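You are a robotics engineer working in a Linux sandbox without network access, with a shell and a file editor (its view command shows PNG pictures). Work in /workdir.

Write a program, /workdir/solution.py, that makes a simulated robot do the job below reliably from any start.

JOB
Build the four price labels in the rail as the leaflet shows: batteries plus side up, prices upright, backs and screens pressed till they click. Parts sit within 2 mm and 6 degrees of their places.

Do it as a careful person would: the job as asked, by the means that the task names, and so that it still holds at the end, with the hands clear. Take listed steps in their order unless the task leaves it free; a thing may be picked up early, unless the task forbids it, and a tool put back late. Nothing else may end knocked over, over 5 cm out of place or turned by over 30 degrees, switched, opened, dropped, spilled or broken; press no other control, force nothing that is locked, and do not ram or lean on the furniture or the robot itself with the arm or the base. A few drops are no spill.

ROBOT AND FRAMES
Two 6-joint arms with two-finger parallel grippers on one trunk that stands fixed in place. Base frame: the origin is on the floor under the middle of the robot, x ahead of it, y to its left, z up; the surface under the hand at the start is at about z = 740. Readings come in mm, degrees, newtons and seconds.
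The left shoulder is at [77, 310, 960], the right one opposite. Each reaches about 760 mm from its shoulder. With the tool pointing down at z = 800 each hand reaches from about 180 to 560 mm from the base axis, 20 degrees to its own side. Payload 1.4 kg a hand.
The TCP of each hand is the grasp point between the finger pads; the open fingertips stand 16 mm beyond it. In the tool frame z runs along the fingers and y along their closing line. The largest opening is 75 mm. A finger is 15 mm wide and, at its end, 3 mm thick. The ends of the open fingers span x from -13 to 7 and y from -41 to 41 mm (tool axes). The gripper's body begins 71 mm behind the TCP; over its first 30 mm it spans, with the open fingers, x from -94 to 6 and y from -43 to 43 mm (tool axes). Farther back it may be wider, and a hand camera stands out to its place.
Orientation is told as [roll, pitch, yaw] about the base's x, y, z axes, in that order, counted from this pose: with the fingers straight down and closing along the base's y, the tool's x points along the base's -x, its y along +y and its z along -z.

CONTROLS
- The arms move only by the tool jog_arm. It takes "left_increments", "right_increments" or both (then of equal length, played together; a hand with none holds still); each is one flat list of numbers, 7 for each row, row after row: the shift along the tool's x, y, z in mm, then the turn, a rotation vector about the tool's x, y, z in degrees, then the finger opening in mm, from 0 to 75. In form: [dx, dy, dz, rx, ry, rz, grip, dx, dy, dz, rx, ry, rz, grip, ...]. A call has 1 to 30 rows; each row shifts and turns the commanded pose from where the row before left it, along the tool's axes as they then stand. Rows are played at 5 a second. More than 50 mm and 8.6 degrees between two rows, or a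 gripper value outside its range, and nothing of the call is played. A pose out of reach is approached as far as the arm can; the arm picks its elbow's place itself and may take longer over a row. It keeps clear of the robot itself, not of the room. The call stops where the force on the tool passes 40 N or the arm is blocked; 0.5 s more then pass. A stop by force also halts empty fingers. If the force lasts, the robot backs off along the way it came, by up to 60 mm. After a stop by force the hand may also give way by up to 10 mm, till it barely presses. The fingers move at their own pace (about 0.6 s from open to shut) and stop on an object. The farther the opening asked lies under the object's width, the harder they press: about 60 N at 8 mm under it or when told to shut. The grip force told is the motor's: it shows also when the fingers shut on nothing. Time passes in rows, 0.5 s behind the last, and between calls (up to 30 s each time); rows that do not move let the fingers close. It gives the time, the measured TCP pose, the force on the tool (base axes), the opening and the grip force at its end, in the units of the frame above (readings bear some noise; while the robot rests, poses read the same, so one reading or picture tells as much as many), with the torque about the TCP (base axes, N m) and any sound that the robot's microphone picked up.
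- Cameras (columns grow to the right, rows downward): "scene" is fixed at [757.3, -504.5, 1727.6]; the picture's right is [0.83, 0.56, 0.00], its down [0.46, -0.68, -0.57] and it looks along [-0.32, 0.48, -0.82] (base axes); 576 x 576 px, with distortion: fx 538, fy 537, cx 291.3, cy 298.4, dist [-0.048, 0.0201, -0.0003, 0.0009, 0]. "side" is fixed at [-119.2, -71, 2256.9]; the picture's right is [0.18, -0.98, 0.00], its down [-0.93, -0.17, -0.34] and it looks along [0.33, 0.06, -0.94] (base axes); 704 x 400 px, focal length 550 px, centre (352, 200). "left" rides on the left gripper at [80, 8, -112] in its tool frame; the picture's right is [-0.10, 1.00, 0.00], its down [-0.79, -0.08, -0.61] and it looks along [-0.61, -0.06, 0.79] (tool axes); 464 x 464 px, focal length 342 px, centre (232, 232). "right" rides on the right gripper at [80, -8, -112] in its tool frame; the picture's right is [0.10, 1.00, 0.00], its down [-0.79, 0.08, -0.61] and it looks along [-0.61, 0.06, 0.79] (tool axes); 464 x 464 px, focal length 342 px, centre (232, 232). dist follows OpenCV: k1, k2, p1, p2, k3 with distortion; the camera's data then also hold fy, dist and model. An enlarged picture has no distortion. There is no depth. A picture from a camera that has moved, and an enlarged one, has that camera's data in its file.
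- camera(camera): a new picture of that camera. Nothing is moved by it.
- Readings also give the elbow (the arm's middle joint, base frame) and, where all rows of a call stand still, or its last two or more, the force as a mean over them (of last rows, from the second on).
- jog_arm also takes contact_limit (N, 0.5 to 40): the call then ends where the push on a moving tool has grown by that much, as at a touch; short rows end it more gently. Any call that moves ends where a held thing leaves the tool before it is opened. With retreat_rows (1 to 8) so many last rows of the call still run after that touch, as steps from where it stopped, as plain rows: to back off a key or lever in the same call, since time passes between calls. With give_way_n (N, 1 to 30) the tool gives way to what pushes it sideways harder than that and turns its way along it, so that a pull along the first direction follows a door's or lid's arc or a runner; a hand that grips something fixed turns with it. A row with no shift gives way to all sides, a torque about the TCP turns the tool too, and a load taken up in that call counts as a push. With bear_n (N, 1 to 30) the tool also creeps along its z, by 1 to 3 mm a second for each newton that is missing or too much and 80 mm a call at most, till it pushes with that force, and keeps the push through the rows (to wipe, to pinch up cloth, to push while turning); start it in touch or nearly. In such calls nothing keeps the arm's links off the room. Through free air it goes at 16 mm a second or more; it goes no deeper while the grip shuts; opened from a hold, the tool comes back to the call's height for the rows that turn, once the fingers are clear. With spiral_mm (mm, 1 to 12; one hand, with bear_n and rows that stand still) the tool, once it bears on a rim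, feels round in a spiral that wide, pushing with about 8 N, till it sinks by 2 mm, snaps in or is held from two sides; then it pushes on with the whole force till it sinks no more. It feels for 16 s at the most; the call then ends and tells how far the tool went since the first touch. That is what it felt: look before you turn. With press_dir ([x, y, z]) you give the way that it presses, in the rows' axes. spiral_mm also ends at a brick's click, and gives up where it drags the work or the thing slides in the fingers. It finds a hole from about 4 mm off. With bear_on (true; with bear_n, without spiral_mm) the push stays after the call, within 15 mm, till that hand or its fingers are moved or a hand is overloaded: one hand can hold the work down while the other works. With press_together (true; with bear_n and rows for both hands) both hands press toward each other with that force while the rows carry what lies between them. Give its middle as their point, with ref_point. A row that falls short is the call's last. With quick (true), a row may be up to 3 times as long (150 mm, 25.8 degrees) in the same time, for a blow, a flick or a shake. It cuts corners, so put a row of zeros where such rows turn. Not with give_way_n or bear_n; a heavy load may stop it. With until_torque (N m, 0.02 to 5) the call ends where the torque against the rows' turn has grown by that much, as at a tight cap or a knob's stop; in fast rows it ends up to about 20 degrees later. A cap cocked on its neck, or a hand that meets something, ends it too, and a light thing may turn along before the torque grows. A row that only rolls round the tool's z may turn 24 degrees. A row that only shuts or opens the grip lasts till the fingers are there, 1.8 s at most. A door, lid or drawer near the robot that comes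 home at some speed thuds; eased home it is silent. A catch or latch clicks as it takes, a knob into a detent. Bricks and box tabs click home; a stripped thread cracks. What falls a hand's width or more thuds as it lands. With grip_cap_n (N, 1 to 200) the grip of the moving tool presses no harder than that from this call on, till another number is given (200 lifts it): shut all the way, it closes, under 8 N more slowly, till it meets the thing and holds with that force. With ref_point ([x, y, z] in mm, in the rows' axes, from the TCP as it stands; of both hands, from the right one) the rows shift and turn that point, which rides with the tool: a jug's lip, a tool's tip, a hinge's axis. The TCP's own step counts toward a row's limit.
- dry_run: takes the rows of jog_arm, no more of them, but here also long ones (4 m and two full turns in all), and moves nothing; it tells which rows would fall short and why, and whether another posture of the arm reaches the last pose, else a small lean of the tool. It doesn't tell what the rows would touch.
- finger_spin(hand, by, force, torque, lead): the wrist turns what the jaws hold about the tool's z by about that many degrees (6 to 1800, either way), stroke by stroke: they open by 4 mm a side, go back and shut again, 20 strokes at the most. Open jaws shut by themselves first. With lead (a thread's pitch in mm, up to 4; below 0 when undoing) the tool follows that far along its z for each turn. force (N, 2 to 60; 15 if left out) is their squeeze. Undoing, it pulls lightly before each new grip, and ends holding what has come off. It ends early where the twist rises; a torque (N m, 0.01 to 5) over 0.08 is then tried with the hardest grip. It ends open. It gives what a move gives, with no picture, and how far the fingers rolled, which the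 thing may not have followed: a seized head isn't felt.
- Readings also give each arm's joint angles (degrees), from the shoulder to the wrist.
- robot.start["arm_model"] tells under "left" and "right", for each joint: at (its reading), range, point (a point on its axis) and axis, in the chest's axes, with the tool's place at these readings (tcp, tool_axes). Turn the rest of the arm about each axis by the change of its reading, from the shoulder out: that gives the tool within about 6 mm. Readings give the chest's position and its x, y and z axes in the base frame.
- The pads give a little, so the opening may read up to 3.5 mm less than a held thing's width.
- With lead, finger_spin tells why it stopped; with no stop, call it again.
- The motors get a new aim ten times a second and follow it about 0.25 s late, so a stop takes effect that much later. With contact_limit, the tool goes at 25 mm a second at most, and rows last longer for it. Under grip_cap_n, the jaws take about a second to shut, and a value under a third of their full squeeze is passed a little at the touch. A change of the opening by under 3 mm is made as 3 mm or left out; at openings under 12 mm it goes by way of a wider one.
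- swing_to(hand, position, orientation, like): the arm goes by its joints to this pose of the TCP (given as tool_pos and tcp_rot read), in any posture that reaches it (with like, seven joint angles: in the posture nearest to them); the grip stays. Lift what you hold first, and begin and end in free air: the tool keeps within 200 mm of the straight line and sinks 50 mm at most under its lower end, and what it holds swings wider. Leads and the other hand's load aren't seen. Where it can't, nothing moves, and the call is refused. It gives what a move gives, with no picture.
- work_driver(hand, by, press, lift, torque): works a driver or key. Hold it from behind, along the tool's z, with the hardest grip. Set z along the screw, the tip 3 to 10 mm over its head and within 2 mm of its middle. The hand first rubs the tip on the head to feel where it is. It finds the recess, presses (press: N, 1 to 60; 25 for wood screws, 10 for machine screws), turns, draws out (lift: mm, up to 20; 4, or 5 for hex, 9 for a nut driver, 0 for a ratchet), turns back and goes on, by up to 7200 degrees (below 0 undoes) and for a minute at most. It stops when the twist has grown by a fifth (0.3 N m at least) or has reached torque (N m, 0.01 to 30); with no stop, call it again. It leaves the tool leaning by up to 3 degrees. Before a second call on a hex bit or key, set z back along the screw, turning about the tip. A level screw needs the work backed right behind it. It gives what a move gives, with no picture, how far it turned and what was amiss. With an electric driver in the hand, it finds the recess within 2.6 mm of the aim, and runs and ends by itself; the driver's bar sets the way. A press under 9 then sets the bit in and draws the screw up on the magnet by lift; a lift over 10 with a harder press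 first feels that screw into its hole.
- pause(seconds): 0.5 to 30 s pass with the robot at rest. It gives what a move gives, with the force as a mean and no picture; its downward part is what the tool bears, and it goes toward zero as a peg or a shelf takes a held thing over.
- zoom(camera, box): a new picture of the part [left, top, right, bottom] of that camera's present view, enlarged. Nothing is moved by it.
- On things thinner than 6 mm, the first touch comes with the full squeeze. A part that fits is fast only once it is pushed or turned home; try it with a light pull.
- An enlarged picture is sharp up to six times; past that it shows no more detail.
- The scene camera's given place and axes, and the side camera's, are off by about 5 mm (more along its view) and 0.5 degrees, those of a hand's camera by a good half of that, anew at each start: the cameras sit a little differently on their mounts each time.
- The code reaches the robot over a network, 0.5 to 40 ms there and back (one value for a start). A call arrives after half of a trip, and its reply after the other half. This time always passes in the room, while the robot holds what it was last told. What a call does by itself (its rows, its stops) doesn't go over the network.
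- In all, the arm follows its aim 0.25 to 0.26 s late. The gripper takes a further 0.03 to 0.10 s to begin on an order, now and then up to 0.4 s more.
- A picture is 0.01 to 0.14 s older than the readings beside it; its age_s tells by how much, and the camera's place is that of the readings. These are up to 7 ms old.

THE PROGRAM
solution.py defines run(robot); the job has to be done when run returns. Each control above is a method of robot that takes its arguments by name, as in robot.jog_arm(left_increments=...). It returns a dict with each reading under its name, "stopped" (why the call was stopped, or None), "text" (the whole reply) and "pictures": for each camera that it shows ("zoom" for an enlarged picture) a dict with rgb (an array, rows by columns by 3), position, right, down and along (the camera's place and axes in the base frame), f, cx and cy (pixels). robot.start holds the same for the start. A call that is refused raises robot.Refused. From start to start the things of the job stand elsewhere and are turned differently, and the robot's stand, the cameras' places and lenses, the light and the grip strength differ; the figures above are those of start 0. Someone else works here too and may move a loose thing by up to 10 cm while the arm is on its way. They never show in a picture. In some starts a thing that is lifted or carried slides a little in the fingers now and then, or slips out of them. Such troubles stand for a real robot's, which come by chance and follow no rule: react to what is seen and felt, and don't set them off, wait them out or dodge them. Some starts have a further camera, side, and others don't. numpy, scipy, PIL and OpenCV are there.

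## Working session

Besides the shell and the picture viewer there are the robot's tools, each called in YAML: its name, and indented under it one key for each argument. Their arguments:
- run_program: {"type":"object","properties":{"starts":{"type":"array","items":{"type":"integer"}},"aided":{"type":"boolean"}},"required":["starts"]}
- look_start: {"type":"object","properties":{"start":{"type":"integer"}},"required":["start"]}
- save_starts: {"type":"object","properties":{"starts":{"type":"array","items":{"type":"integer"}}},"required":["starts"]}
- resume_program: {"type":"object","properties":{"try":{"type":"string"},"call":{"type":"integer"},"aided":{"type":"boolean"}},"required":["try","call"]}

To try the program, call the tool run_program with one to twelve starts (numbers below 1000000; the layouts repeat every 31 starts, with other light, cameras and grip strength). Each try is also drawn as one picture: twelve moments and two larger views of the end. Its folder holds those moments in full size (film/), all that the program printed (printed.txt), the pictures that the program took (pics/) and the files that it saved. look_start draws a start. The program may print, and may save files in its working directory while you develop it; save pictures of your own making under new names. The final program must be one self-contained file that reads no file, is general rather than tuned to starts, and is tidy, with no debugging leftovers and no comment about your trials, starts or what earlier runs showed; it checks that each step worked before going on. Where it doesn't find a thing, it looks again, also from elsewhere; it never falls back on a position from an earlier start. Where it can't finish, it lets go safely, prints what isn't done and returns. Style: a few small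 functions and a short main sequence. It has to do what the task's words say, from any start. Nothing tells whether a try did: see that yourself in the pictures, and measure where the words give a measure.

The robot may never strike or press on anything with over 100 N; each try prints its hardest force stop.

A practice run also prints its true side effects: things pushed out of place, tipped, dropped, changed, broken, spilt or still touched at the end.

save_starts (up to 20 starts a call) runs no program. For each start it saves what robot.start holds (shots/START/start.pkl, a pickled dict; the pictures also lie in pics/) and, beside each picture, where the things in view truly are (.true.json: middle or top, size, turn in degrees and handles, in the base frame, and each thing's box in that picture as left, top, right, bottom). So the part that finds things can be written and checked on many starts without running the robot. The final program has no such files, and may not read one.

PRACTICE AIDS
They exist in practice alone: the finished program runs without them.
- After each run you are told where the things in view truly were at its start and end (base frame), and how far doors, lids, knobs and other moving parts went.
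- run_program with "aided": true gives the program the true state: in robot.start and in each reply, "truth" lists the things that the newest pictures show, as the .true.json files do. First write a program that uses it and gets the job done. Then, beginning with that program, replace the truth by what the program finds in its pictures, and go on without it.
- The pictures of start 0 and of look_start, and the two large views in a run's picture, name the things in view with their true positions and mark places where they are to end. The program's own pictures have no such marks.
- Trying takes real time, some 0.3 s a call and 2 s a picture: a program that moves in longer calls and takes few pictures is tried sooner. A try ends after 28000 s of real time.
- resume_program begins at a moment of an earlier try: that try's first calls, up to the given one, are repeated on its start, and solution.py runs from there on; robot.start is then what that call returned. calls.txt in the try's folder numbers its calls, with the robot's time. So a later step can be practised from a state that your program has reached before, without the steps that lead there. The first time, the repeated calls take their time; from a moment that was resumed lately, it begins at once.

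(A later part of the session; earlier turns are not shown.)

```bash
cd /workdir; cat src/ca_vision.py src/cc_spot.py
```

```text
# ---------------------------------------------------------------- fitting models to pictures

ACROSS = np.array([[0, 1], [-1, 0]])  # turns a direction in a picture by a right angle


def bell(x, width):
    return np.exp(-0.5 * (x / width) ** 2)


def clarity(contrast):
    return contrast ** 2 / (contrast ** 2 + 0.03 ** 2)


def nudged(place, pivot, change):
    return place @ shift(*pivot) @ twist(change) @ shift(*-pivot)


def sample(image, pixels):
    pixels = pixels.astype(np.float32)
    return cv2.remap(image, pixels[..., 0], pixels[..., 1], cv2.INTER_LINEAR, borderMode=cv2.BORDER_REPLICATE)


def camera_pose(picture):
    axes = Rotation.from_matrix(np.c_[picture["right"], picture["down"], picture["along"]])
    return pose(axes.as_matrix(), picture["position"])


class View:
    """A picture with its camera's pose and what stands in its way, as (shape, pose, margin)."""

    def __init__(self, picture, camera, blockers):
        self.rgb, self.focal, self.camera, self.blockers = picture["rgb"], picture["f"], camera, blockers
        self.centre = np.array([picture["cx"], picture["cy"]]) - 0.5
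        self.soft = cv2.GaussianBlur(np.sqrt(self.rgb.astype(np.float32) / 255), (0, 0), 0.8)

    def pixels(self, points):
        seen = apply(inv(self.camera), points)
        return seen[..., :2] / np.maximum(seen[..., 2:], 1) * self.focal + self.centre

    def colours(self, points):
        return sample(self.rgb, self.pixels(points).reshape(len(points), -1, 2)).reshape(points.shape).astype(float)

    def window(self, points):
        """The square part of the picture round these points."""
        pixels, size = self.pixels(points), np.array(self.rgb.shape[1::-1])
        side = np.clip(np.ptp(pixels, axis=0).max(), size.max() / 6, size.min())
        corner = np.clip((pixels.min(0) + pixels.max(0) - side) / 2, 0, size - side)
        return [int(value) for value in (*corner, *(corner + side))]

    def scale(self, point):
        return self.focal / np.linalg.norm(point - self.camera[:3, 3])

    def shows(self, points, but=None):
        pixels = self.pixels(points)
        shown = ((pixels > 2) & (pixels < np.array(self.rgb.shape[1::-1]) - 3)).all(-1)
        for shape, place, margin in self.blockers:
            if shape is not but:
                local = inv(place)
                shown[shown] = ~shape.hides(apply(local, points[shown]), apply(local, self.camera[:3, 3]), margin)
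        return shown

    def edges(self, shape, place):
        """The visible edge points of a shape and their directions, in its own frame."""
        eye = apply(inv(place), self.camera[:3, 3])
        points, shown = shape.outline(eye)
        shown[shown] = self.shows(apply(place, points[shown]), shape)
        shown[shown] = ~shape.hides(points[shown], eye, -0.15, shape.solid[shown, 0])
        return points[shown], shape.tangents[shown]

    def project(self, place, points, tangents):
        """The pixels of edge points, their directions and their shares of the edges' length in the picture."""
        pixels = self.pixels(apply(place, points))
        along = self.pixels(apply(place, points + 0.1 * tangents)) - pixels + 1e-9
        lengths = np.linalg.norm(along, axis=1)
        return pixels, unit(along), lengths / lengths.sum()

    def spaced_edges(self, shape, place):
        """As edges, but 250 of them that lie evenly spaced in the picture."""
        points, tangents = self.edges(shape, place)
        if len(points) < 12:
            return points[:0], tangents[:0]
        chosen = np.searchsorted(self.project(place, points, tangents)[2].cumsum(), np.linspace(0.002, 0.998, 250))
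        return points[chosen], tangents[chosen]

    def crossings(self, pixels, along, reach):
        """Step by step on a line across each pixel: how far off the edge there lies, and its contrast."""
        steps, across = np.arange(-reach - 2, reach + 3), along @ ACROSS
        profile = sum(sample(self.soft, (pixels + k * along)[:, None] + steps[:, None] * across[:, None])
                      for k in (-3, -1.5, 0, 1.5, 3)) / 5
        slope = np.linalg.norm(profile[:, 2:] - profile[:, :-2], axis=2)
        a, b, c = slope[:, :-2], slope[:, 1:-1], slope[:, 2:]
        peak = (b >= a) * (b > c)
        return steps[2:-2] + peak * 0.5 * (a - c) / np.minimum(a - 2 * b + c, -1e-6), peak * b

    def slopes(self, place, pivot, points, along):
        """By how many pixels the edges move sideways for each mm along and each degree about the pivot's axes."""
        moved = self.pixels(np.array([apply(nudged(place, pivot, e), points) for e in np.eye(7, 6) * 1e-3]))
        return ((moved[:6] - moved[6]) * (along @ ACROSS)).sum(2) / 1e-3


def refine(view, shape, guess, doubt, reaches=(3, 2, 1.4, 1, 0.7, 0.5, 0.5)):
    """Pull a shape's edges onto the picture's; gives its pose and the share of the edges that match."""
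    prior, change, place, pivot = np.diag(1 / np.square(doubt)), np.zeros(6), guess, None
    for number, reach in enumerate(reaches):
        if number % 2 == 0:
            points, tangents = view.edges(shape, place)
        if len(points) < 12:
            return guess, 0
        pivot = points.mean(0) if pivot is None else pivot
        reach = max(1.3, reach * view.scale(apply(guess, pivot)))
        pixels, along, share = view.project(place, points, tangents)
        offsets, contrast = view.crossings(pixels, along, int(2 * reach) + 1)
        nearest = np.arange(len(points)), (contrast / (contrast + 0.04) * bell(offsets, reach)).argmax(1)
        offset, weight = offsets[nearest], clarity(contrast[nearest]) * share * len(share)
        slopes, step = view.slopes(place, pivot, points, along), np.zeros(6)
        for _ in range(4):
            trust = weight / (1 + ((offset - step @ slopes) / (0.6 * reach)) ** 2) ** 2 / (1.5 * reach) ** 2
            step = np.linalg.solve(slopes * trust @ slopes.T + prior, slopes @ (trust * offset) - prior @ change)
        change += step
        place = nudged(guess, pivot, change)
    return place, np.mean(weight * bell(offset - step @ slopes, 0.6 * reach))


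def search(view, shape, guess, reach, turns, step, keep=5):
    """The likeliest poses of a shape when it is slid in its own plane and turned by each of the turns."""
    points, tangents = view.spaced_edges(shape, guess)
    if len(points) == 0:
        return []
    pivot = shift(*points.mean(0))
    gx, gy = cv2.Sobel(view.soft, -1, 1, 0) / 4, cv2.Sobel(view.soft, -1, 0, 1) / 4
    grain = np.stack([(gy * gy - gx * gx).sum(2), -2 * (gx * gy).sum(2)], -1)
    grain /= (gx * gx + gy * gy).sum(2, keepdims=True) + 0.04 ** 2
    grain = cv2.GaussianBlur(grain, (0, 0), max(0.7, 0.6 * step * view.scale((guess @ pivot)[:3, 3])))
    steps = np.arange(-reach, reach + step / 2, step)
    slides, found = grid(steps, steps, [0]), []
    for turned in turns:
        place = guess @ pivot @ turned @ inv(pivot)
        dx, dy = view.project(place, points, tangents)[1].T
        pixels = view.pixels(apply(place, points) + (slides @ place[:3, :3].T)[:, None])
        score = (sample(grain, pixels) * np.c_[dx * dx - dy * dy, 2 * dx * dy]).sum((1, 2)).reshape(len(steps), -1)
        peaks = np.flatnonzero(score == cv2.dilate(score, np.ones((3, 3))))
        found += [(score.flat[k], place @ shift(*slides[k])) for k in peaks]
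    return [place for _, place in sorted(found, key=lambda item: -item[0])[:keep]]


def yaws(most, step=2.5):
    return [turn("z", a) for a in np.arange(-most, most + step / 2, step)]


LOOSE = (8, 8, 8, 4, 4, 4)  # doubts about a pose: mm along and degrees about its axes
FLAT = (10, 10, 3, 0.1, 0.1, 4)
CLOSE = (1.4, 1, 0.7, 0.5, 0.5)  # how far to look for edges, round by round, when a pose is nearly known


def fit(view, shape, guess, reach=0, turns=(np.eye(4),), doubt=LOOSE, step=1.2):
    starts = search(view, shape, guess, reach, turns, step) if reach else [guess]
    return best([(guess, 0)] + [refine(view, shape, start, doubt) for start in starts])


def best(fits):
    return max(fits, key=lambda result: result[1])


def refit(view, shape, place, doubt, reach=60):
    """Fit once more from hundreds of poses round about, in case a first fit has caught neighbouring edges."""
    points, tangents = view.spaced_edges(shape, place)
    if len(points) == 0:
        return place, 0
    pivot, rows, prior = points.mean(0), np.arange(len(points)), np.diag(1 / np.square(doubt))
    pixels, along, _ = view.project(place, points, tangents)
    (offsets, contrast), slopes = view.crossings(pixels, along, reach), view.slopes(place, pivot, points, along)
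    spread = np.linalg.inv(slopes @ slopes.T / len(points) / (6 * view.scale(apply(place, pivot))) ** 2 + 2 * prior)
    changes = np.random.default_rng(0).multivariate_normal(np.zeros(6), spread, 300)
    for blur in (8, 6, 4, 3, 2, 1.5, 1):
        pulls = clarity(contrast)[:, None] * bell(offsets[:, None] - np.arange(-reach, reach + 1)[:, None], blur)
        strongest, strength = pulls.argmax(2), pulls.max(2) / blur ** 2
        for _ in range(3):
            at = rows, np.rint(changes @ slopes).clip(-reach, reach).astype(int) + reach
            weighted, aims = strength[at][:, None] * slopes, offsets[rows, strongest[at]]
            changes = np.linalg.solve(weighted @ slopes.T + prior, weighted @ aims[..., None])[..., 0]
    distinct = []
    for change in changes[np.argsort(-strength[at].sum(1))]:
        if len(distinct) < 5 and all(np.std((change - other) @ slopes) > 1 for other in distinct):
            distinct.append(change)
    return best(refine(view, shape, nudged(place, pivot, change), doubt, (1, 0.7, 0.5, 0.5)) for change in distinct)


def follow(view, shape, guess, reach, doubt):
    """The best fit within about this reach of a guess; one that lies farther along has to be clearly better."""
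    found = fit(view, shape, guess, reach, yaws(10 * (reach > 20 and doubt[5] > 1)), doubt)
    fits = refine(view, shape, guess, doubt, CLOSE), found, refit(view, shape, found[0], doubt)
    return max(fits, key=lambda result: result[1] + 0.15 * bell((inv(guess) @ result[0])[0, 3], reach))


# ---------------------------------------------------------------- recognising things

PAINTS = {"green": (-0.65, 0.8), "red": (1, 0.17), "yellow": (0.19, 1.2), "wood": (0.16, 0.26)}  # log of r/g and g/b
CELL, GRAIN = 3, 0.4  # mm between the samples of the table, and of a part's face
FIELD = np.dstack(np.meshgrid(range(150, 850, CELL), range(-640, 660, CELL), [TABLE + 10])).astype(float)


def patches(view):
    """The patches of each paint on the table, as (paint, pose, length, width)."""
    shown = view.shows(FIELD)
    if not shown.any():
        return []
    logs = np.log(view.colours(FIELD) + 6)
    logs = (logs - np.median(logs[shown], 0)) * shown[..., None]
    tint, light = -np.diff(logs), np.clip(128 + 60 * logs.mean(2), 0, 255).astype(np.uint8)
    strength, found = np.linalg.norm(tint, axis=2), []
    masks = {name: (tint @ unit(np.array(paint)) > 0.975 * strength) & (strength > (0.18 if name == "wood" else 0.25))
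             for name, paint in PAINTS.items()}
    masks["white"] = (light > cv2.medianBlur(light, 51) + 15.0) & (strength < 0.12)
    for name, mask in masks.items():
        mask = cv2.morphologyEx(mask.astype(np.uint8), cv2.MORPH_CLOSE, np.ones((3, 3)))
        for contour in cv2.findContours(mask, cv2.RETR_EXTERNAL, cv2.CHAIN_APPROX_SIMPLE)[0]:
            middle, (a, b), angle = cv2.minAreaRect(FIELD[contour[:, 0, 1], contour[:, 0, 0], :2].astype(np.float32))
            found.append((name, shift(*middle, TABLE) @ turn("z", angle + 90 * (a < b)), max(a, b), min(a, b)))
    return found


def could_be(thing, paint, length, width):
    """Whether a patch has the paint and about the size of a thing."""
    if thing.kind == "battery":
        return paint == "white" and 12 < width and length < 42
    if thing.kind == "board":
        return paint == "wood" and 150 < length < 300 and 20 < width < 80
    if thing.kind in TOP:
        return paint == thing.colour and 40 < length < 130 and 30 < width < 100
    return thing.kind == "rail" and paint is None


def sweep(view, shape, x, headings):
    """The best fit of a large thing anywhere in front of the robot."""
    return best(fit(view, shape, shift(x, 0, TABLE) @ turn("z", a), 190, yaws(15, 3), FLAT, 5) for a in headings)


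def rim_paint(view, part, place):
    """The colour of a back's or screen's upper face along its long sides."""
    points = grid(np.linspace(-0.3, 0.3, 15) * LABELS[part.colour][0], span(38.5), [TOP[part.kind]])
    tint = -np.diff(np.log(np.median(view.colours(apply(place, points)), 0) + 6))
    return min(LABELS, key=lambda name: np.linalg.norm(tint - np.array(PAINTS.get(name, (0, 0))) / 2))


def lettering(view, place):
    """How dark a screen's price is on its paper, and how much more the print looks upright than upside down."""
    rows = np.arange(-16, 16.1, 0.5)
    grey = view.colours(apply(place, grid(range(-11, 12), rows, [TOP["screen"]]))).mean(1).reshape(-1, len(rows))
    ink = 1 - grey.mean(0) / np.percentile(grey, 90)
    lines = sum(1.0 * (low <= rows) * (rows <= high) for low, high in ((-14.5, -10.5), (-7.5, 5.5), (7.5, 15)))
    return ink[np.abs(rows) < 5].mean(), ink @ (lines - lines[::-1]) / np.abs(lines - lines[::-1]).sum()


def plus_sign(view, place):
    """How much darker a battery's upper face is near its middle than round it."""
    points = grid(np.arange(-9, 9, 0.3), np.arange(-9, 9, 0.3), [TOP["battery"]])
    grey, radius = view.colours(apply(place, points)).sum(1), np.hypot(*points[:, :2].T)
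    return 1 - np.percentile(grey[radius < 4], 10) / np.median(grey[(6 < radius) & (radius < 9)])


def face(view, part, place, margin=0):
    """The fine pattern on a part's upper face and a margin round it, as a picture of unit norm."""
    x, y = (GRAIN * np.arange(-count, count + 1) for count in (0.7 * part.shape.corners.max(0)[:2] + margin) // GRAIN)
    grey = view.colours(apply(place, grid(x, y, [TOP[part.kind]]))).sum(1).reshape(len(x), -1)
    pattern = cv2.GaussianBlur(grey, (0, 0), 1) - cv2.GaussianBlur(grey, (0, 0), 4)
    return (pattern / (np.linalg.norm(pattern) + 1e-9)).astype(np.float32)


def trace(view, part, guess, reach, turns, doubt):
    """The pose near a guess at which a part shows the face that was noted for it, and how alike the two are."""
    top, found = np.array([0, 0, TOP[part.kind]]), []
    for turned in turns:
        start = guess @ shift(*top) @ turned @ shift(*-top)
        score = cv2.matchTemplate(face(view, part, start, reach), part.face, cv2.TM_CCOEFF_NORMED)
        cells = np.unravel_index(score.argmax(), score.shape) - np.array(score.shape) // 2
        found.append((start @ shift(*GRAIN * cells), score.max()))
    start, change, prior = best(found)[0], np.zeros(6), np.diag(0.01 ** 2 / np.square(doubt))
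    probes = np.diag([0.2, 0.2, 1, 1, 1, 1])
    probes[2, :3] = unit(top - apply(inv(start), view.camera[:3, 3]))  # along the line of sight, where little shows
    for _ in range(8):
        faces = np.array([face(view, part, nudged(start, top, change + e)).ravel() for e in (*probes, *-probes, 0)])
        slopes, miss = np.linalg.solve(probes, faces[:6] - faces[6:12]) / 2, part.face.ravel() - faces[12]
        change += np.linalg.solve(slopes @ slopes.T + prior, slopes @ miss - prior @ change)
    return nudged(start, top, change), np.vdot(faces[12], part.face)


def resembles(view, part, place):
    """Whether there is at this pose what the part has on top: a plus sign, or its colour and a screen's print."""
    if part.kind == "battery":
        return plus_sign(view, place) > 0.15
    printed = abs(lettering(view, place)[1]) > 0.06
    return rim_paint(view, part, place) == part.colour and (printed or part.kind == "back")


def measure(view, part, guess, reach, turns, doubt):
    """A part's pose near a guess, by a screen's print once that is noted, else by the edges; None if not there."""
    if part.kind == "screen" and part.face is not None:
        place, likeness = trace(view, part, guess, reach, turns, doubt)
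        return place if likeness > 0.6 else None
    place, match = fit(view, part.shape, guess, reach, turns, doubt)
    return place if match > 0.45 and resembles(view, part, place) else None


def recognise(view, thing, guess, doubt):
    """The pose of a thing near a guess, face up and the right way round; None if it is not there."""
    if thing.kind == "rail":
        fits = [fit(view, thing.shape, guess @ turn("z", a), 15, yaws(2.5), doubt, 2) for a in (0, 180)]
        (_, other), (place, match) = sorted(fits, key=lambda result: result[1])
        return place if match > max(0.42, other + 0.05) else None
    if thing.kind == "board":
        place, match = fit(view, thing.shape, guess, 30, yaws(5), doubt, 2)
        return place @ turn("z", 180 * (place[1, 0] > 0)) if match > 0.5 else None
    if thing.kind == "battery":
        place, match = fit(view, thing.shape, guess, 16, doubt=doubt)
        return place if match > 0.55 and resembles(view, thing, place) else None
    place, match = fit(view, thing.shape, guess, 16, yaws(90, 5), doubt, 2)
    dark, upright = lettering(view, place)
    if match > 0.55 and resembles(view, thing, place) and (dark > 0.28) == (thing.kind == "screen"):
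        return place @ turn("z", 180 * (thing.kind == "screen" and upright < 0))
    return None


class Camera:
    """A camera that stands apart from the hands."""
    doubt = FLAT

    def __init__(self, robot, name):
        self.robot, self.name = robot, name

    def look(self, things=(), window=None):
        """A view through the camera, or through a window of its picture."""
        reply = self.robot.zoom(camera=self.name, box=window) if window else self.robot.camera(camera=self.name)
        picture, = reply["pictures"].values()
        blockers = [(thing.shape, thing.pose, 0.5) for thing in things if thing.pose is not None]
        return View(picture, camera_pose(picture), blockers)
```

```bash
cd /workdir; cat src/d_arm.py
```

```text
# ---------------------------------------------------------------- the arms

DOWN = turn("y", 180)  # the tool pointing down
SHOULDERS = {"left": (60, 300, 960), "right": (60, -300, 960)}
# The joints: base, shoulder, elbow, wrist pitch, wrist roll and spin, each with its place and axis.
LINKS = [((0, 0, 0), "z"), ((20, 0, 0), "y"), ((0, 0, 264), "y"),
         ((-60, 0, 245), "y"), ((0, 0, 74), "x"), ((0, 0, 0), "z")]
FLANGE = shift(44, 0, 166.3)
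LIMITS = np.array([(-120, -80, 40, -82, -82, -110), (120, 110, 165, 82, 82, 110)])
WRIST = grid((-105, -35, 33), (-32, 32), (-32, 32, 70))[[0, 1, 3, 4, *range(6, 18)]]  # in the frame of the roll joint
# What an arm has to keep clear of: the robot's deck, both shoulders and the other hand at its home.
ROBOT = {hand: Shape([(grid((-200, 163), (-430, 430), (TABLE, 875)), 0),
                      *((grid((0, 125), (y - 40, y + 40), (TABLE, 1070)), 0) for y in (300, -300)),
                      (grid((110, 365), (-side * 245, -side * 420), (945, 1300)), 0)], 500)
         for hand, side in (("left", 1), ("right", -1))}
STIFFNESS = np.array([24.4, 24.4, 24.4, 3.05, 3.05, 3.05])  # N mm of work for each degree, per degree of lead
FRICTION = np.array([0.3, 1.3, 0.7, 0.9, 0.65, 0.8])  # degrees by which a turning joint trails its aim
RISE = 20  # how far over a pose an approach to it begins
SIDESTEP = np.array([0.6, 0, 0.7, -0.7, 1.3, -1.3])  # keeps every joint turning during an approach


def frames(hand, joints):
    chain = [shift(*SHOULDERS[hand])]
    for (place, axis), angle in zip(LINKS, joints):
        chain.append(chain[-1] @ shift(*place) @ turn(axis, angle))
    return chain[1:] + [chain[-1] @ FLANGE]


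def forward(hand, joints):
    return frames(hand, joints)[-1]


def inverse(hand, tool):
    wrist = (tool @ inv(FLANGE))[:3, 3] - SHOULDERS[hand]
    base = heading(wrist)
    pitch, roll, spin = Rotation.from_matrix((turn("z", -base) @ tool)[:3, :3]).as_euler("YXZ", degrees=True)
    out, up = np.hypot(*wrist[:2]) - 20 - 74 * np.sin(np.radians(pitch)), wrist[2] - 74 * np.cos(np.radians(pitch))
    upper, fore = 264, np.hypot(60, 245)
    bend = np.arccos(np.clip((out ** 2 + up ** 2 - upper ** 2 - fore ** 2) / (2 * upper * fore), -1, 1))
    shoulder = heading((up, out)) - heading((upper + fore * np.cos(bend), fore * np.sin(bend)))
    elbow = np.degrees(bend) + heading((245, 60))
    return np.array([base, shoulder, elbow, pitch % 360 - shoulder - elbow, roll, spin])


def jacobian(hand, joints, point):
    """The motion of a point on the tool (mm and degrees) for a degree of each joint."""
    axes = [(T[:3, "xyz".index(axis)], T[:3, 3]) for T, (_, axis) in zip(frames(hand, joints), LINKS)]
    return np.array([np.r_[np.radians(np.cross(axis, point - origin)), axis] for axis, origin in axes]).T


def hull(hand, tool, gap):
    """Points all over the hand and the wrist."""
    return np.r_[apply(tool, hand_shape(round(gap)).points), apply(frames(hand, inverse(hand, tool))[4], WRIST)]


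def error_spread(hand):
    """The covariance of an arm's errors: the joints' offsets, and a shift that undoes them straight ahead of it."""
    ahead = shift(400, SHOULDERS[hand][1], 800) @ DOWN
    causes = np.diag([0.7, 0.7, 0.7, 4, 2, 4, 6, 6, 4])
    causes[6:, :6] = -jacobian(hand, inverse(hand, ahead), ahead[:3, 3])[:3] @ causes[:6, :6]
    return causes @ causes.T


class Arm(Camera):
    """One arm with its camera, driven in joint angles so that the joints' friction and give can be made up for."""
    doubt = (10, 10, 20, 4, 4, 4)

    def __init__(self, robot, hand):
        super().__init__(robot, hand)
        self.hand, self.gap, self.clicks = hand, 75, 0
        self.held = None  # the pose of the part in the fingers
        self.error, self.sightings = np.zeros(9), []  # what the joints' and the tool's readings lack, and the evidence
        self.trail = np.zeros(6)  # how far the aim leads the joints
        self.sag = np.zeros(6)  # the part of that lead which is not friction
        self.note(robot.start)
        self.aim, self.goal, self.adrift, self.fault = self.read, self.joints, True, None
        self.mount = inv(self.read) @ camera_pose(robot.start["pictures"][hand])

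    def note(self, reply):
        self.reply, self.opening = reply, reply[self.hand + "_finger_gap"]
        axes = Rotation.from_euler("xyz", reply[self.hand + "_tcp_rot"], degrees=True).as_matrix()
        self.read = pose(axes, reply[self.hand + "_tool_pos"]) @ DOWN
        self.joints = inverse(self.hand, self.read)
        sounds = reply.get("text", "").partition("heard:")[2]
        self.clicks += sounds.count("snap") - sounds.count("pop")

    def tool_at(self, joints):
        return shift(*self.error[6:]) @ forward(self.hand, joints + self.error[:6])

    def joints_for(self, tool):
        return inverse(self.hand, shift(*-self.error[6:]) @ tool) - self.error[:6]

    @property
    def pose(self):
        return self.tool_at(self.joints)

    def leeway(self, tool):
        """By how many degrees the joints stay within their limits, or by how many mm the hand stays off the robot."""
        joints = self.joints_for(tool)
        spare = min((joints - LIMITS[0]).min(), (LIMITS[1] - joints).min())
        if spare < -10:
            return spare
        return min(spare, ROBOT[self.hand].distance(hull(self.hand, forward(self.hand, joints), 60)).min())

    def swing(self, tool):
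        """Let the robot find its own way to a pose, after which the aim is known."""
        joints = self.joints_for(tool)
        aim, sign = forward(self.hand, joints), np.sign(SHOULDERS[self.hand][1])
        like = [-sign * joints[0], joints[1], 0, joints[2], joints[3], 90 - sign * joints[4], -sign * joints[5]]
        angles = Rotation.from_matrix((aim @ DOWN)[:3, :3]).as_euler("xyz", degrees=True)
        try:
            self.note(self.robot.swing_to(hand=self.hand, position=aim[:3, 3].tolist(), orientation=angles.tolist(),
                                          like=[float(a) for a in like]))
        except self.robot.Refused:
            return self.move(tool)
        self.adrift = bool(self.reply["stopped"])
        self.aim, self.goal = (self.read, self.joints) if self.adrift else (aim, joints)

    def jog(self, rows, **options):
        try:
            self.note(self.robot.jog_arm(**{self.hand + "_increments": rows}, **options))
            self.fault = self.reply["stopped"] or "out of reach" in self.reply["text"] and "fell short"
        except self.robot.Refused as refusal:
            self.fault = f"would not move: {refusal}"
        if self.fault or options:
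            self.aim, self.goal, self.adrift = self.read, self.joints, True

    def play(self, aims):
        """Send the joints' aims as rows."""
        rows = []
        for joints in aims:
            target = forward(self.hand, joints)
            way = untwist(inv(self.aim) @ target)
            count = int(max(np.linalg.norm(way[:3]) / 48, np.linalg.norm(way[3:]) / 8.3)) + 1
            for left in range(count, 0, -1):
                step = untwist(inv(self.aim) @ target) / left
                self.aim = self.aim @ twist(step)
                rows += [*step.tolist(), float(self.gap)]
        for first in range(0, len(rows), 210):
            self.jog(rows[first:first + 210])
            if self.fault:
                raise Mishap(f"the {self.hand} arm {self.fault}")

    def lead(self, path):
        """The aims that make the joints follow a path against their friction."""
        aims = []
        for joints in path:
            way, self.goal = joints - self.goal, joints
            friction = FRICTION + [0, (joints[1] - 42) / 45, 0, 0, 0, 0]  # the shoulder's grows with its load
            self.trail = np.where(np.abs(way) > 0.05, np.sign(way) * friction + self.sag, self.trail)
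            aims.append(joints + self.trail)
        return aims

    def line(self, start, end, step):
        """Joint angles along the TCP's straight way between two poses, eased in and out."""
        first, last = self.joints_for(start), self.joints_for(end)
        way = (end - start)[:3, 3]
        count = int(max(np.linalg.norm(way) / step, np.abs(last - first).max() / 7)) + 2
        shares = np.cumsum([1] + [2] * (count - 2) + [1]) / (2 * count - 2)
        return [self.joints_for(pose(self.tool_at(first + share * (last - first))[:3, :3], start[:3, 3] + share * way))
                for share in shares]

    def move(self, tool, step=20, force=0):
        """Go straight to a pose, bearing down with so many newtons on the way."""
        self.play([aim + self.give(force) for aim in self.lead(self.line(self.tool_at(self.goal), tool, step))])

    def approach(self, tool):
        """Come down onto a pose, always the same way, so that what is missed once is made up for next time."""
        start, end = self.joints_for(shift(z=RISE) @ tool), self.joints_for(tool)
        start += SIDESTEP * (-1 if start[2] < end[2] else 1) ** np.array([0, 0, 1, 1, 0, 0])
        self.goal = self.joints
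        self.play(self.lead(self.line(self.pose, self.tool_at(start), 20) + list(np.linspace(start, end, 6))))
        miss = 0.7 * (end - self.joints).clip(-1.5, 1.5)
        self.sag, self.trail = (self.sag + miss).clip(-3, 3), self.trail + miss

    def give(self, force):
        """By how much the joints' aim has to lead them for a downward push of so many newtons."""
        return -force * jacobian(self.hand, self.joints, self.read[:3, 3])[2] / STIFFNESS

    def push(self, stages):
        """Go on through stages of (pose, downward force in N)."""
        self.play([self.joints_for(tool) + self.trail + self.give(force) for tool, force in stages])
        self.goal = self.joints_for(stages[-1][0])

    def press(self, tool, most, clicks):
        """Press ever harder at this pose until so many clicks are heard, then ease off."""
        clicks += self.clicks
        for force in range(16, most + 1, 6):
            if self.clicks < clicks:
                self.push([(tool, force - 3), (tool, force), (tool, force)])
        self.push([(tool, 8), (tool, 0)])

    def feel(self, force):
        """Press straight down, feeling round in a spiral for as long as the held part stands on a rim."""
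        clicks = self.clicks
        self.jog([0, 0, 0, 0, 0, 0, self.gap], bear_n=force, spiral_mm=4, press_dir=(-self.pose[2, :3]).tolist())
        if not self.fault and self.clicks == clicks:  # then some of the push is left
            self.aim = forward(self.hand, self.joints + self.give(10))

    def relax(self):
        """Stop pushing, so that the hand stays where it is when the fingers open."""
        self.goal, self.trail = self.joints, self.trail / 2
        self.play([self.goal + self.trail])

    def grip(self, gap):
        self.gap = gap
        self.jog([0, 0, 0, 0, 0, 0, float(gap)] * 3)

    def holds(self, width):
        return abs(self.opening - width + 1) < 3.5

    def level(self, seen, expected, doubt):
        """Estimate the arm's errors anew, now that a thing has been seen at one pose and expected at another."""
        before = self.pose
        slopes = np.c_[jacobian(self.hand, self.joints + self.error[:6], seen[:3, 3] - self.error[6:]), np.eye(6, 3)]
        miss = np.r_[(expected - seen)[:3, 3], untwist(expected @ inv(seen))[3:]]
        self.sightings.append(np.c_[slopes, miss + slopes @ self.error] / np.array(doubt)[:, None])
        rows, misses = np.hsplit(np.vstack(self.sightings), [9])
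        weight = fresh = np.repeat(0.1 + 0.7 ** np.arange(len(self.sightings))[::-1], 6)[:, None]
        for _ in range(8):
            error = np.linalg.solve(rows.T @ (weight * rows) + np.linalg.inv(error_spread(self.hand)),
                                    rows.T @ (weight * misses))
            weight = fresh / (1 + ((misses - rows @ error) / 2) ** 2)
        self.error = error[:, 0]
        return self.pose @ inv(before)

    def look(self, things=(), window=None):
        view = super().look(things, window)
        view.camera = self.pose @ self.mount
        view.blockers.append((Shape(hand_shape(round(self.opening)).solids[:5], 500), self.pose, 1.5))
        return view

    def calibrate(self):
        """Find where the camera truly sits from the fingertips in its pictures, at three openings."""
        shots, ray = [], np.array([0, 0, 10]) - self.mount[:3, 3]
        for gap in (20, 42, 62):
            self.grip(gap)
            view = self.look(window=[100, 80, 364, 344])
            view.camera = self.mount
            view.blockers = [(Shape(fingers(self.opening, [(-1.5, -20, 6), (-3, -20, 6)]), 50), np.eye(4), 1)]
            shots.append((view, Shape(fingers(self.opening, FINGER[:2]), 0.5)))
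        places = [fit(*shot, shift(*depth * ray), 10, doubt=(8, 8, 8, 0.4, 0.2, 0.4), step=0.8)[0]
                  for shot in shots for depth in (-0.06, -0.03, 0, 0.03, 0.06)]
        place, match = best((place, np.mean([refine(*shot, place, [0.01] * 6, [0.5])[1] for shot in shots]))
                            for place in places)
        if match > 0.3:
            self.mount = inv(place) @ self.mount
```

```bash
cd /workdir; sed -n 1,290p src/f_job.py
```

```text
# ---------------------------------------------------------------- the job

TIPS = {"back": 9.5, "battery": 0, "screen": 4.5}  # height of the fingertips over a part's underside in a grasp
ALIKE = {"back": (0, 180), "battery": range(0, 360, 15), "screen": (0,)}  # turns that leave a part the same
TILTS = (0, 10, 20, 30, 40, -10, -20)
WINDOW = [82, 20, 382, 320]  # the part of a hand's picture round the fingertips
HOVER = 30
# The doubts about a thing's pose before and after a close look at it.
DOUBTS = {"back": (LOOSE, (4, 4, 1.5, 0.7, 0.7, 1)), "screen": (LOOSE, (4, 4, 1.5, 0.7, 0.7, 1)),
          "rail": ((8, 8, 8, 1.5, 1.5, 4), (4, 4, 1.5, 0.7, 0.7, 1)),
          "board": ((8, 8, 8, 1, 1, 4), (4, 4, 1.5, 1, 1, 1)),
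          "battery": ((8, 8, 4, 0.03, 0.03, 0.03), (4, 4, 3, 20, 20, 20))}
OUTLOOKS = [(255, 320, 15, 10), (330, 320, 15, 20), (270, 110, -20, 0), (330, 110, -20, 20)]  # x, y, yaw, tilt


def grasp(kind, side, tilt):
    """The tool's pose in the frame of a part that it holds across its width."""
    tool = turn("z", side) @ turn("y", -tilt) @ DOWN @ shift(-2, 0, -12)
    return shift(z=TIPS[kind] - apply(tool, grid((-5, 7), [0], [16]))[:, 2].min()) @ tool


def flat(place):
    return shift(*place[:2, 3], TABLE) @ turn("z", heading(place[:2, 0]))


def outlook(arm, x, y, yaw, tilt):
    """A pose high over the arm's own side of the table; the first of the outlooks is its home."""
    side = np.sign(SHOULDERS[arm.hand][1])
    return shift(x, side * y, TABLE + 230) @ turn("z", side * yaw) @ turn("y", -tilt) @ DOWN


def home(arm):
    return outlook(arm, *OUTLOOKS[0])


class Bench:
    """The table with all that is known to be on it, and the steps of the work."""

    def __init__(self, robot):
        self.arms = [Arm(robot, hand) for hand in SHOULDERS]
        self.cameras = [Camera(robot, name) for name in ("scene", "side") if name in robot.start["pictures"]]
        self.rail, self.board = Thing("rail", rail_shape()), Thing("board", board_shape(), "wood")
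        self.leaflet = Thing("leaflet", leaflet_shape())
        self.parts = ([Thing("back", back_shape(length), colour) for colour, (length, _) in LABELS.items()]
                      + [Thing("battery", battery_shape(), colour) for colour in LABELS]
                      + [Thing("screen", screen_shape(length), colour) for colour, (length, _) in LABELS.items()])
        self.things = [self.rail, self.board, self.leaflet] + self.parts  # all but the parts that are built in
        for battery, x in zip([part for part in self.parts if part.kind == "battery"], POSTS):
            battery.base, battery.place = self.board, shift(x, 0, POST_TOP)
        self.posts = {}  # each battery's own place on the board
        self.tried = []  # the grasps chosen so far; one that had to be repeated gives way to others
        self.clicks = 0  # how many the parts taken up so far have to give

    @property
    def due(self):
        """How many clicks have yet to be heard."""
        return max(0, self.clicks - sum(arm.clicks for arm in self.arms))

    def latched(self, part):
        """Whether the part in work has been heard to click; a battery gives no click."""
        return part.kind != "battery" and not self.due

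    def seat(self, part):
        return self.rail.pose @ shift(LABELS[part.colour][1], 0, SEAT[part.kind])

    def accept(self, part):
        """From now on the part counts as a piece of the rail."""
        self.rail.shape = self.rail.shape.joined(part.shape, inv(self.rail.pose) @ self.seat(part))
        self.things.remove(part)

    def on_board(self):
        return [thing for thing in self.things if thing.base is self.board]

    def room(self, points, but=None):
        """How far these points stay from the things on the table; the leaflet is known only roughly."""
        return np.min([np.full(len(points), 500)]
                      + [thing.shape.distance(apply(inv(thing.pose), points)) - 10 * (thing is self.leaflet)
                         for thing in self.things if thing.pose is not None and thing is not but], 0)

    def in_view(self, arm, tool, part, place):
        """Whether the camera of a hand that hovers over this pose has a clear line to a part's place."""
        line = np.linspace((shift(z=HOVER) @ tool @ arm.mount)[:3, 3], place[:3, 3] + (0, 0, 15), 12)
        return min(ROBOT[arm.hand].distance(line).min(), self.room(line, part).min()) > 0

    # ---- moving about

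    def travel(self, arm, goal, part=None):
        """Take the hand to a pose over the top of things, with the other arm out of its way."""
        for other in self.arms:
            if other is not arm:
                self.park(other)
        self.route(arm, goal, part)

    def park(self, arm):
        if np.linalg.norm((arm.pose - home(arm))[:3, 3]) > 30:
            self.route(arm, home(arm))

    def route(self, arm, goal, part=None):
        def swept(tool):
            load = apply(tool @ arm.held, part.shape.corners) if part else np.empty((0, 3))
            return np.r_[hull(arm.hand, tool, arm.opening), load]

        here = arm.tool_at(arm.goal)
        start, end = (shift(z=max(0, TABLE + 58 - swept(T)[:, 2].min())) @ T for T in (here, goal))
        least = min(15, *(self.room(swept(T), part).min() - 3 for T in (start, end)))
        middle = shift(330, (start[1, 3] + end[1, 3]) / 2, TABLE + 130) @ DOWN
        for stops in ([start, end], [start, middle, end]):
            across = [joints for a, b in zip(stops, stops[1:]) for joints in arm.line(a, b, 35)]
            poses = [arm.tool_at(joints) for joints in across]
            if all(arm.leeway(T) > -4 and self.room(swept(T), part).min() > least for T in poses):
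                break
        up = arm.line(here, start, 20) if start[2, 3] > here[2, 3] + 2 else []
        down = arm.line(end, goal, 20) if end[2, 3] > goal[2, 3] + 2 else []
        arm.play(arm.lead(up + across + down + [arm.joints_for(goal)] * 2))

    def hover(self, arm, tool, part=None):
        self.travel(arm, shift(z=RISE) @ tool, part)
        self.settle(arm, tool, 3.5)

    def settle(self, arm, tool, within):
        if arm.leeway(tool) < -8:
            raise Mishap(f"the {arm.hand} arm can't reach so far")
        for _ in range(3):
            arm.approach(tool)
            if np.linalg.norm((arm.pose - tool)[:3, 3]) < within:
                return

    # ---- finding things

    def scan(self, camera):
        """Look for the things whose place is not known, first in the whole picture and then closely."""
        wide = camera.look([self.leaflet])
        if self.leaflet.pose is None:
            place, match = sweep(wide, self.leaflet.shape, 700, (-120, -90, -60))
            self.leaflet.put(place if match > 0.5 else None)
        hints = sorted(patches(wide), key=lambda hint: hint[0] == "white")
        if self.rail.pose is None:
            hints.insert(0, (None, sweep(wide, self.rail.shape, 390, (-120, -90, -60, 60, 90, 120))[0], 380, 60))
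        for paint, guess, length, width in hints:
            wanted = [thing for thing in self.things
                      if thing.base is None and thing.pose is None and could_be(thing, paint, length, width)]
            if wanted and self.room(guess[None, :3, 3] + (0, 0, 5))[0] > 0:
                close = camera.look(self.things, wide.window(apply(guess, box(length + 50, width + 50, 0, 22))))
                for thing in wanted:
                    place = recognise(close, thing, guess, camera.doubt)
                    if place is not None:
                        thing.put(flat(place))
                        break

    def find(self, wanted, outlooks=OUTLOOKS):
        """Look until these things are found: from the fixed cameras, then with a hand here and there."""
        for spot, arm in [(None, None)] + list(product(outlooks, self.arms)):
            if all(thing.pose is not None for thing in wanted):
                return
            if arm:
                self.travel(arm, outlook(arm, *spot))
            for camera in self.cameras + [arm] * bool(arm):
                if any(thing.pose is None for thing in wanted):
                    self.scan(camera)

    def prepare(self):
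        """Measure the hands' cameras, find everything and give each label the battery that lies nearest to it."""
        for arm in self.arms:
            arm.swing(home(arm))
            arm.calibrate()
        self.find([thing for thing in self.things if thing.kind != "battery"])
        if self.rail.pose is None or self.board.pose is None:
            raise Mishap("the rail or the battery board is not found")
        posts = sorted((battery.pose for battery in self.on_board()), key=lambda T: (inv(self.rail.pose) @ T)[0, 3])
        for battery, post in zip(self.on_board(), posts):
            battery.put(post, self.board)
            self.posts[battery] = battery.place

    # ---- looking closely

    def sight(self, arm, view, thing, reach):
        """Measure a thing on the table near its known place, and level the arm's readings by it."""
        shape, (before, after) = thing.shape, DOUBTS[thing.kind]
        for battery in self.on_board() * (thing is self.board):
            shape = shape.joined(battery.shape, battery.place)
        place, match = follow(view, shape, thing.pose, reach, before)
        if match < 0.42 or thing in self.parts and (match < 0.5 or apart(place, thing.pose) > reach + 8):
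            raise Mishap(f"the {thing} is not where it was expected", thing)
        near = shift((inv(place) @ arm.pose)[0, 3] * (thing not in self.parts))
        correction = arm.level(place @ near, flat(thing.pose @ near), after)
        view.camera = correction @ view.camera
        thing.put(correction @ place)

    def take_bearings(self, arm):
        """Level an arm's readings for the first time, from well above the part that is handiest to it."""
        own = list(product([arm], (0, 180), TILTS))
        ways = [(cost, part, part.pose @ grasp(part.kind, side, tilt))
                for part in self.parts if part.pose is not None and part.base is None
                for (_, side, tilt), (cost, _) in self.grasps(part, part.pose, among=own).items()]
        if ways:
            _, part, tool = min(ways, key=lambda way: way[0])
            self.hover(arm, shift(z=45) @ tool)
            self.sight(arm, arm.look(self.things, WINDOW), part, 35)

    def locate(self, arm, part, reach):
        """Measure where a part lies, together with what it lies on, and make sure that it is the right way up."""
        view = arm.look([thing for thing in self.things if thing not in self.on_board() + [self.board]], WINDOW)
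        self.sight(arm, view, part.base or part, reach)
        if part.base:
            doubt = (4, 4, 0.3, 0.1, 0.1, 0.01) if part.base is self.board else (4, 4, 2, 4, 4, 4)
            place = measure(view, part, part.pose, 10, yaws(0), doubt)
            if place is None:
                raise Mishap(f"the {part} is not where it was expected", part)
            part.put(place, part.base)
        elif not resembles(view, part, part.pose):
            raise Mishap(f"the {part} does not look as it should", part)
        if part.kind == "screen" and lettering(view, part.pose)[1] < 0:
            part.put(part.pose @ turn("z", 180), part.base)
            raise Mishap(f"the {part} lies the other way round")

    def sight_held(self, arm, view, part):
        """Measure how the part sits in the fingers: at first by its edges, then by how its face has moved."""
        guess, eye = arm.pose @ arm.held, view.camera[:3, 3]
        pitches, doubt = [turn("y", a) for a in range(-12, 13, 3)], (4, 1, 3, 0.6, 4, 0.6)
        if part.face is not None and np.vdot(part.face, face(view, part, guess)) > 0.93:
            return
        if part.kind == "battery":  # too small to show its distance, or its lean at all closely
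            place, match = fit(view, part.shape, guess, 10, pitches, (4, 1, 0.01, 1, 4, 0.01), 0.8)
            place = pose(guess[:3, :3], eye + unit(place[:3, 3] - eye) * np.linalg.norm(guess[:3, 3] - eye))
        elif part.face is not None:
            place, likeness = best(trace(view, part, guess @ shift(z=z), 12, pitches, doubt) for z in (0, -3))
            match = likeness - 0.35
        else:
            place, match = refine(view, part.shape, guess, doubt, CLOSE)
            if match < 0.75:
                others = [fit(view, part.shape, guess @ shift(z=z), 10, pitches, doubt, 0.8) for z in (-3, 0, 3)]
                place, match = best([(place, match + 0.1)] + others)
        if match < 0.4:
            raise Mishap(f"the {part} is not seen in the fingers")
        arm.held = inv(arm.pose) @ place
        if part.face is None or part.kind == "battery":
            part.face = face(view, part, place)

    def close_in(self, arm, part, grip):
        """Hover over a part and locate it, once more if it turns out to lie well off to one side."""
        for _ in range(2):
            self.hover(arm, shift(z=HOVER) @ part.pose @ grip)
            self.locate(arm, part, 30)
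            if apart(arm.pose, part.pose @ grip) < 15:
                return

    def inspect(self, arm, part):
        """Note where the part lies if it is seen in or near its seat; gives its distance from the seat."""
        part.put(self.seat(part), self.rail)
        view = arm.look(self.things, WINDOW)
        self.sight(arm, view, self.rail, 14)
        place = measure(view, part, part.pose, 0, yaws(0), (1, 1, 0.5, 0.3, 0.3, 0.5))
        if place is None:
            place = measure(view, part, part.pose @ shift(z=3), 36, yaws(180, 4), (4, 4, 3, 6, 6, 4))
        if place is None:
            part.put(None)
            return np.inf
        part.put(place, self.rail)
        return apart(place, self.seat(part))

    # ---- planning

    def grasps(self, part, place, turns=(0,), among=None):
        """The grasps that work on a part at this pose, as {(arm, side, tilt): (cost, turn of the part)}."""
        found, slack = {}, 8 * (place[2, 3] > TABLE + 5)  # on the rail and the board the fingertips go in close
        for key, turned in product(among or product(self.arms, (0, 180), TILTS), turns):
            arm, side, tilt = key
            tool = place @ turn("z", turned) @ grasp(part.kind, side, tilt)
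            spare = min(arm.leeway(tool), arm.leeway(shift(z=HOVER + RISE) @ tool))
            if spare > 0 and self.in_view(arm, tool, part, place):
                hand = hull(arm.hand, tool, WIDTH[part.kind] + 18)
                room = (self.room(hand, part) + np.clip(place[2, 3] + 16 - hand[:, 2], 0, slack)).min()
                cost = (tilt / 15) ** 2 + max(0, 3 - spare / 5) + max(0, 8 - room) / 2
                cost += 2 * self.tried.count((part, key))
                if room > 2 and cost < found.get(key, (np.inf,))[0]:
                    found[key] = cost, turned
        return found

    def free_spots(self, part):
        """Poses on the table with room all round for the part, those in easy reach first."""
        places = grid(range(250, 500, 20), range(-360, 361, 20), [TABLE + 3])
        spare = self.room(places, part) - np.abs(part.shape.corners[:, 0]).max() - 22
        cost = np.hypot(places[:, 0] - 330, 0.7 * places[:, 1]) - 3 * spare.clip(0, 20)
        chosen = []
        for k in np.argsort(cost):
            if spare[k] > 0 and all(np.linalg.norm(places[k] - other) > 45 for other in chosen):
                chosen.append(places[k])
        return [shift(x, y, TABLE) @ turn("z", yaw) for x, y, _ in chosen[:14] for yaw in range(0, 360, 30)]

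    def plan(self, part):
```

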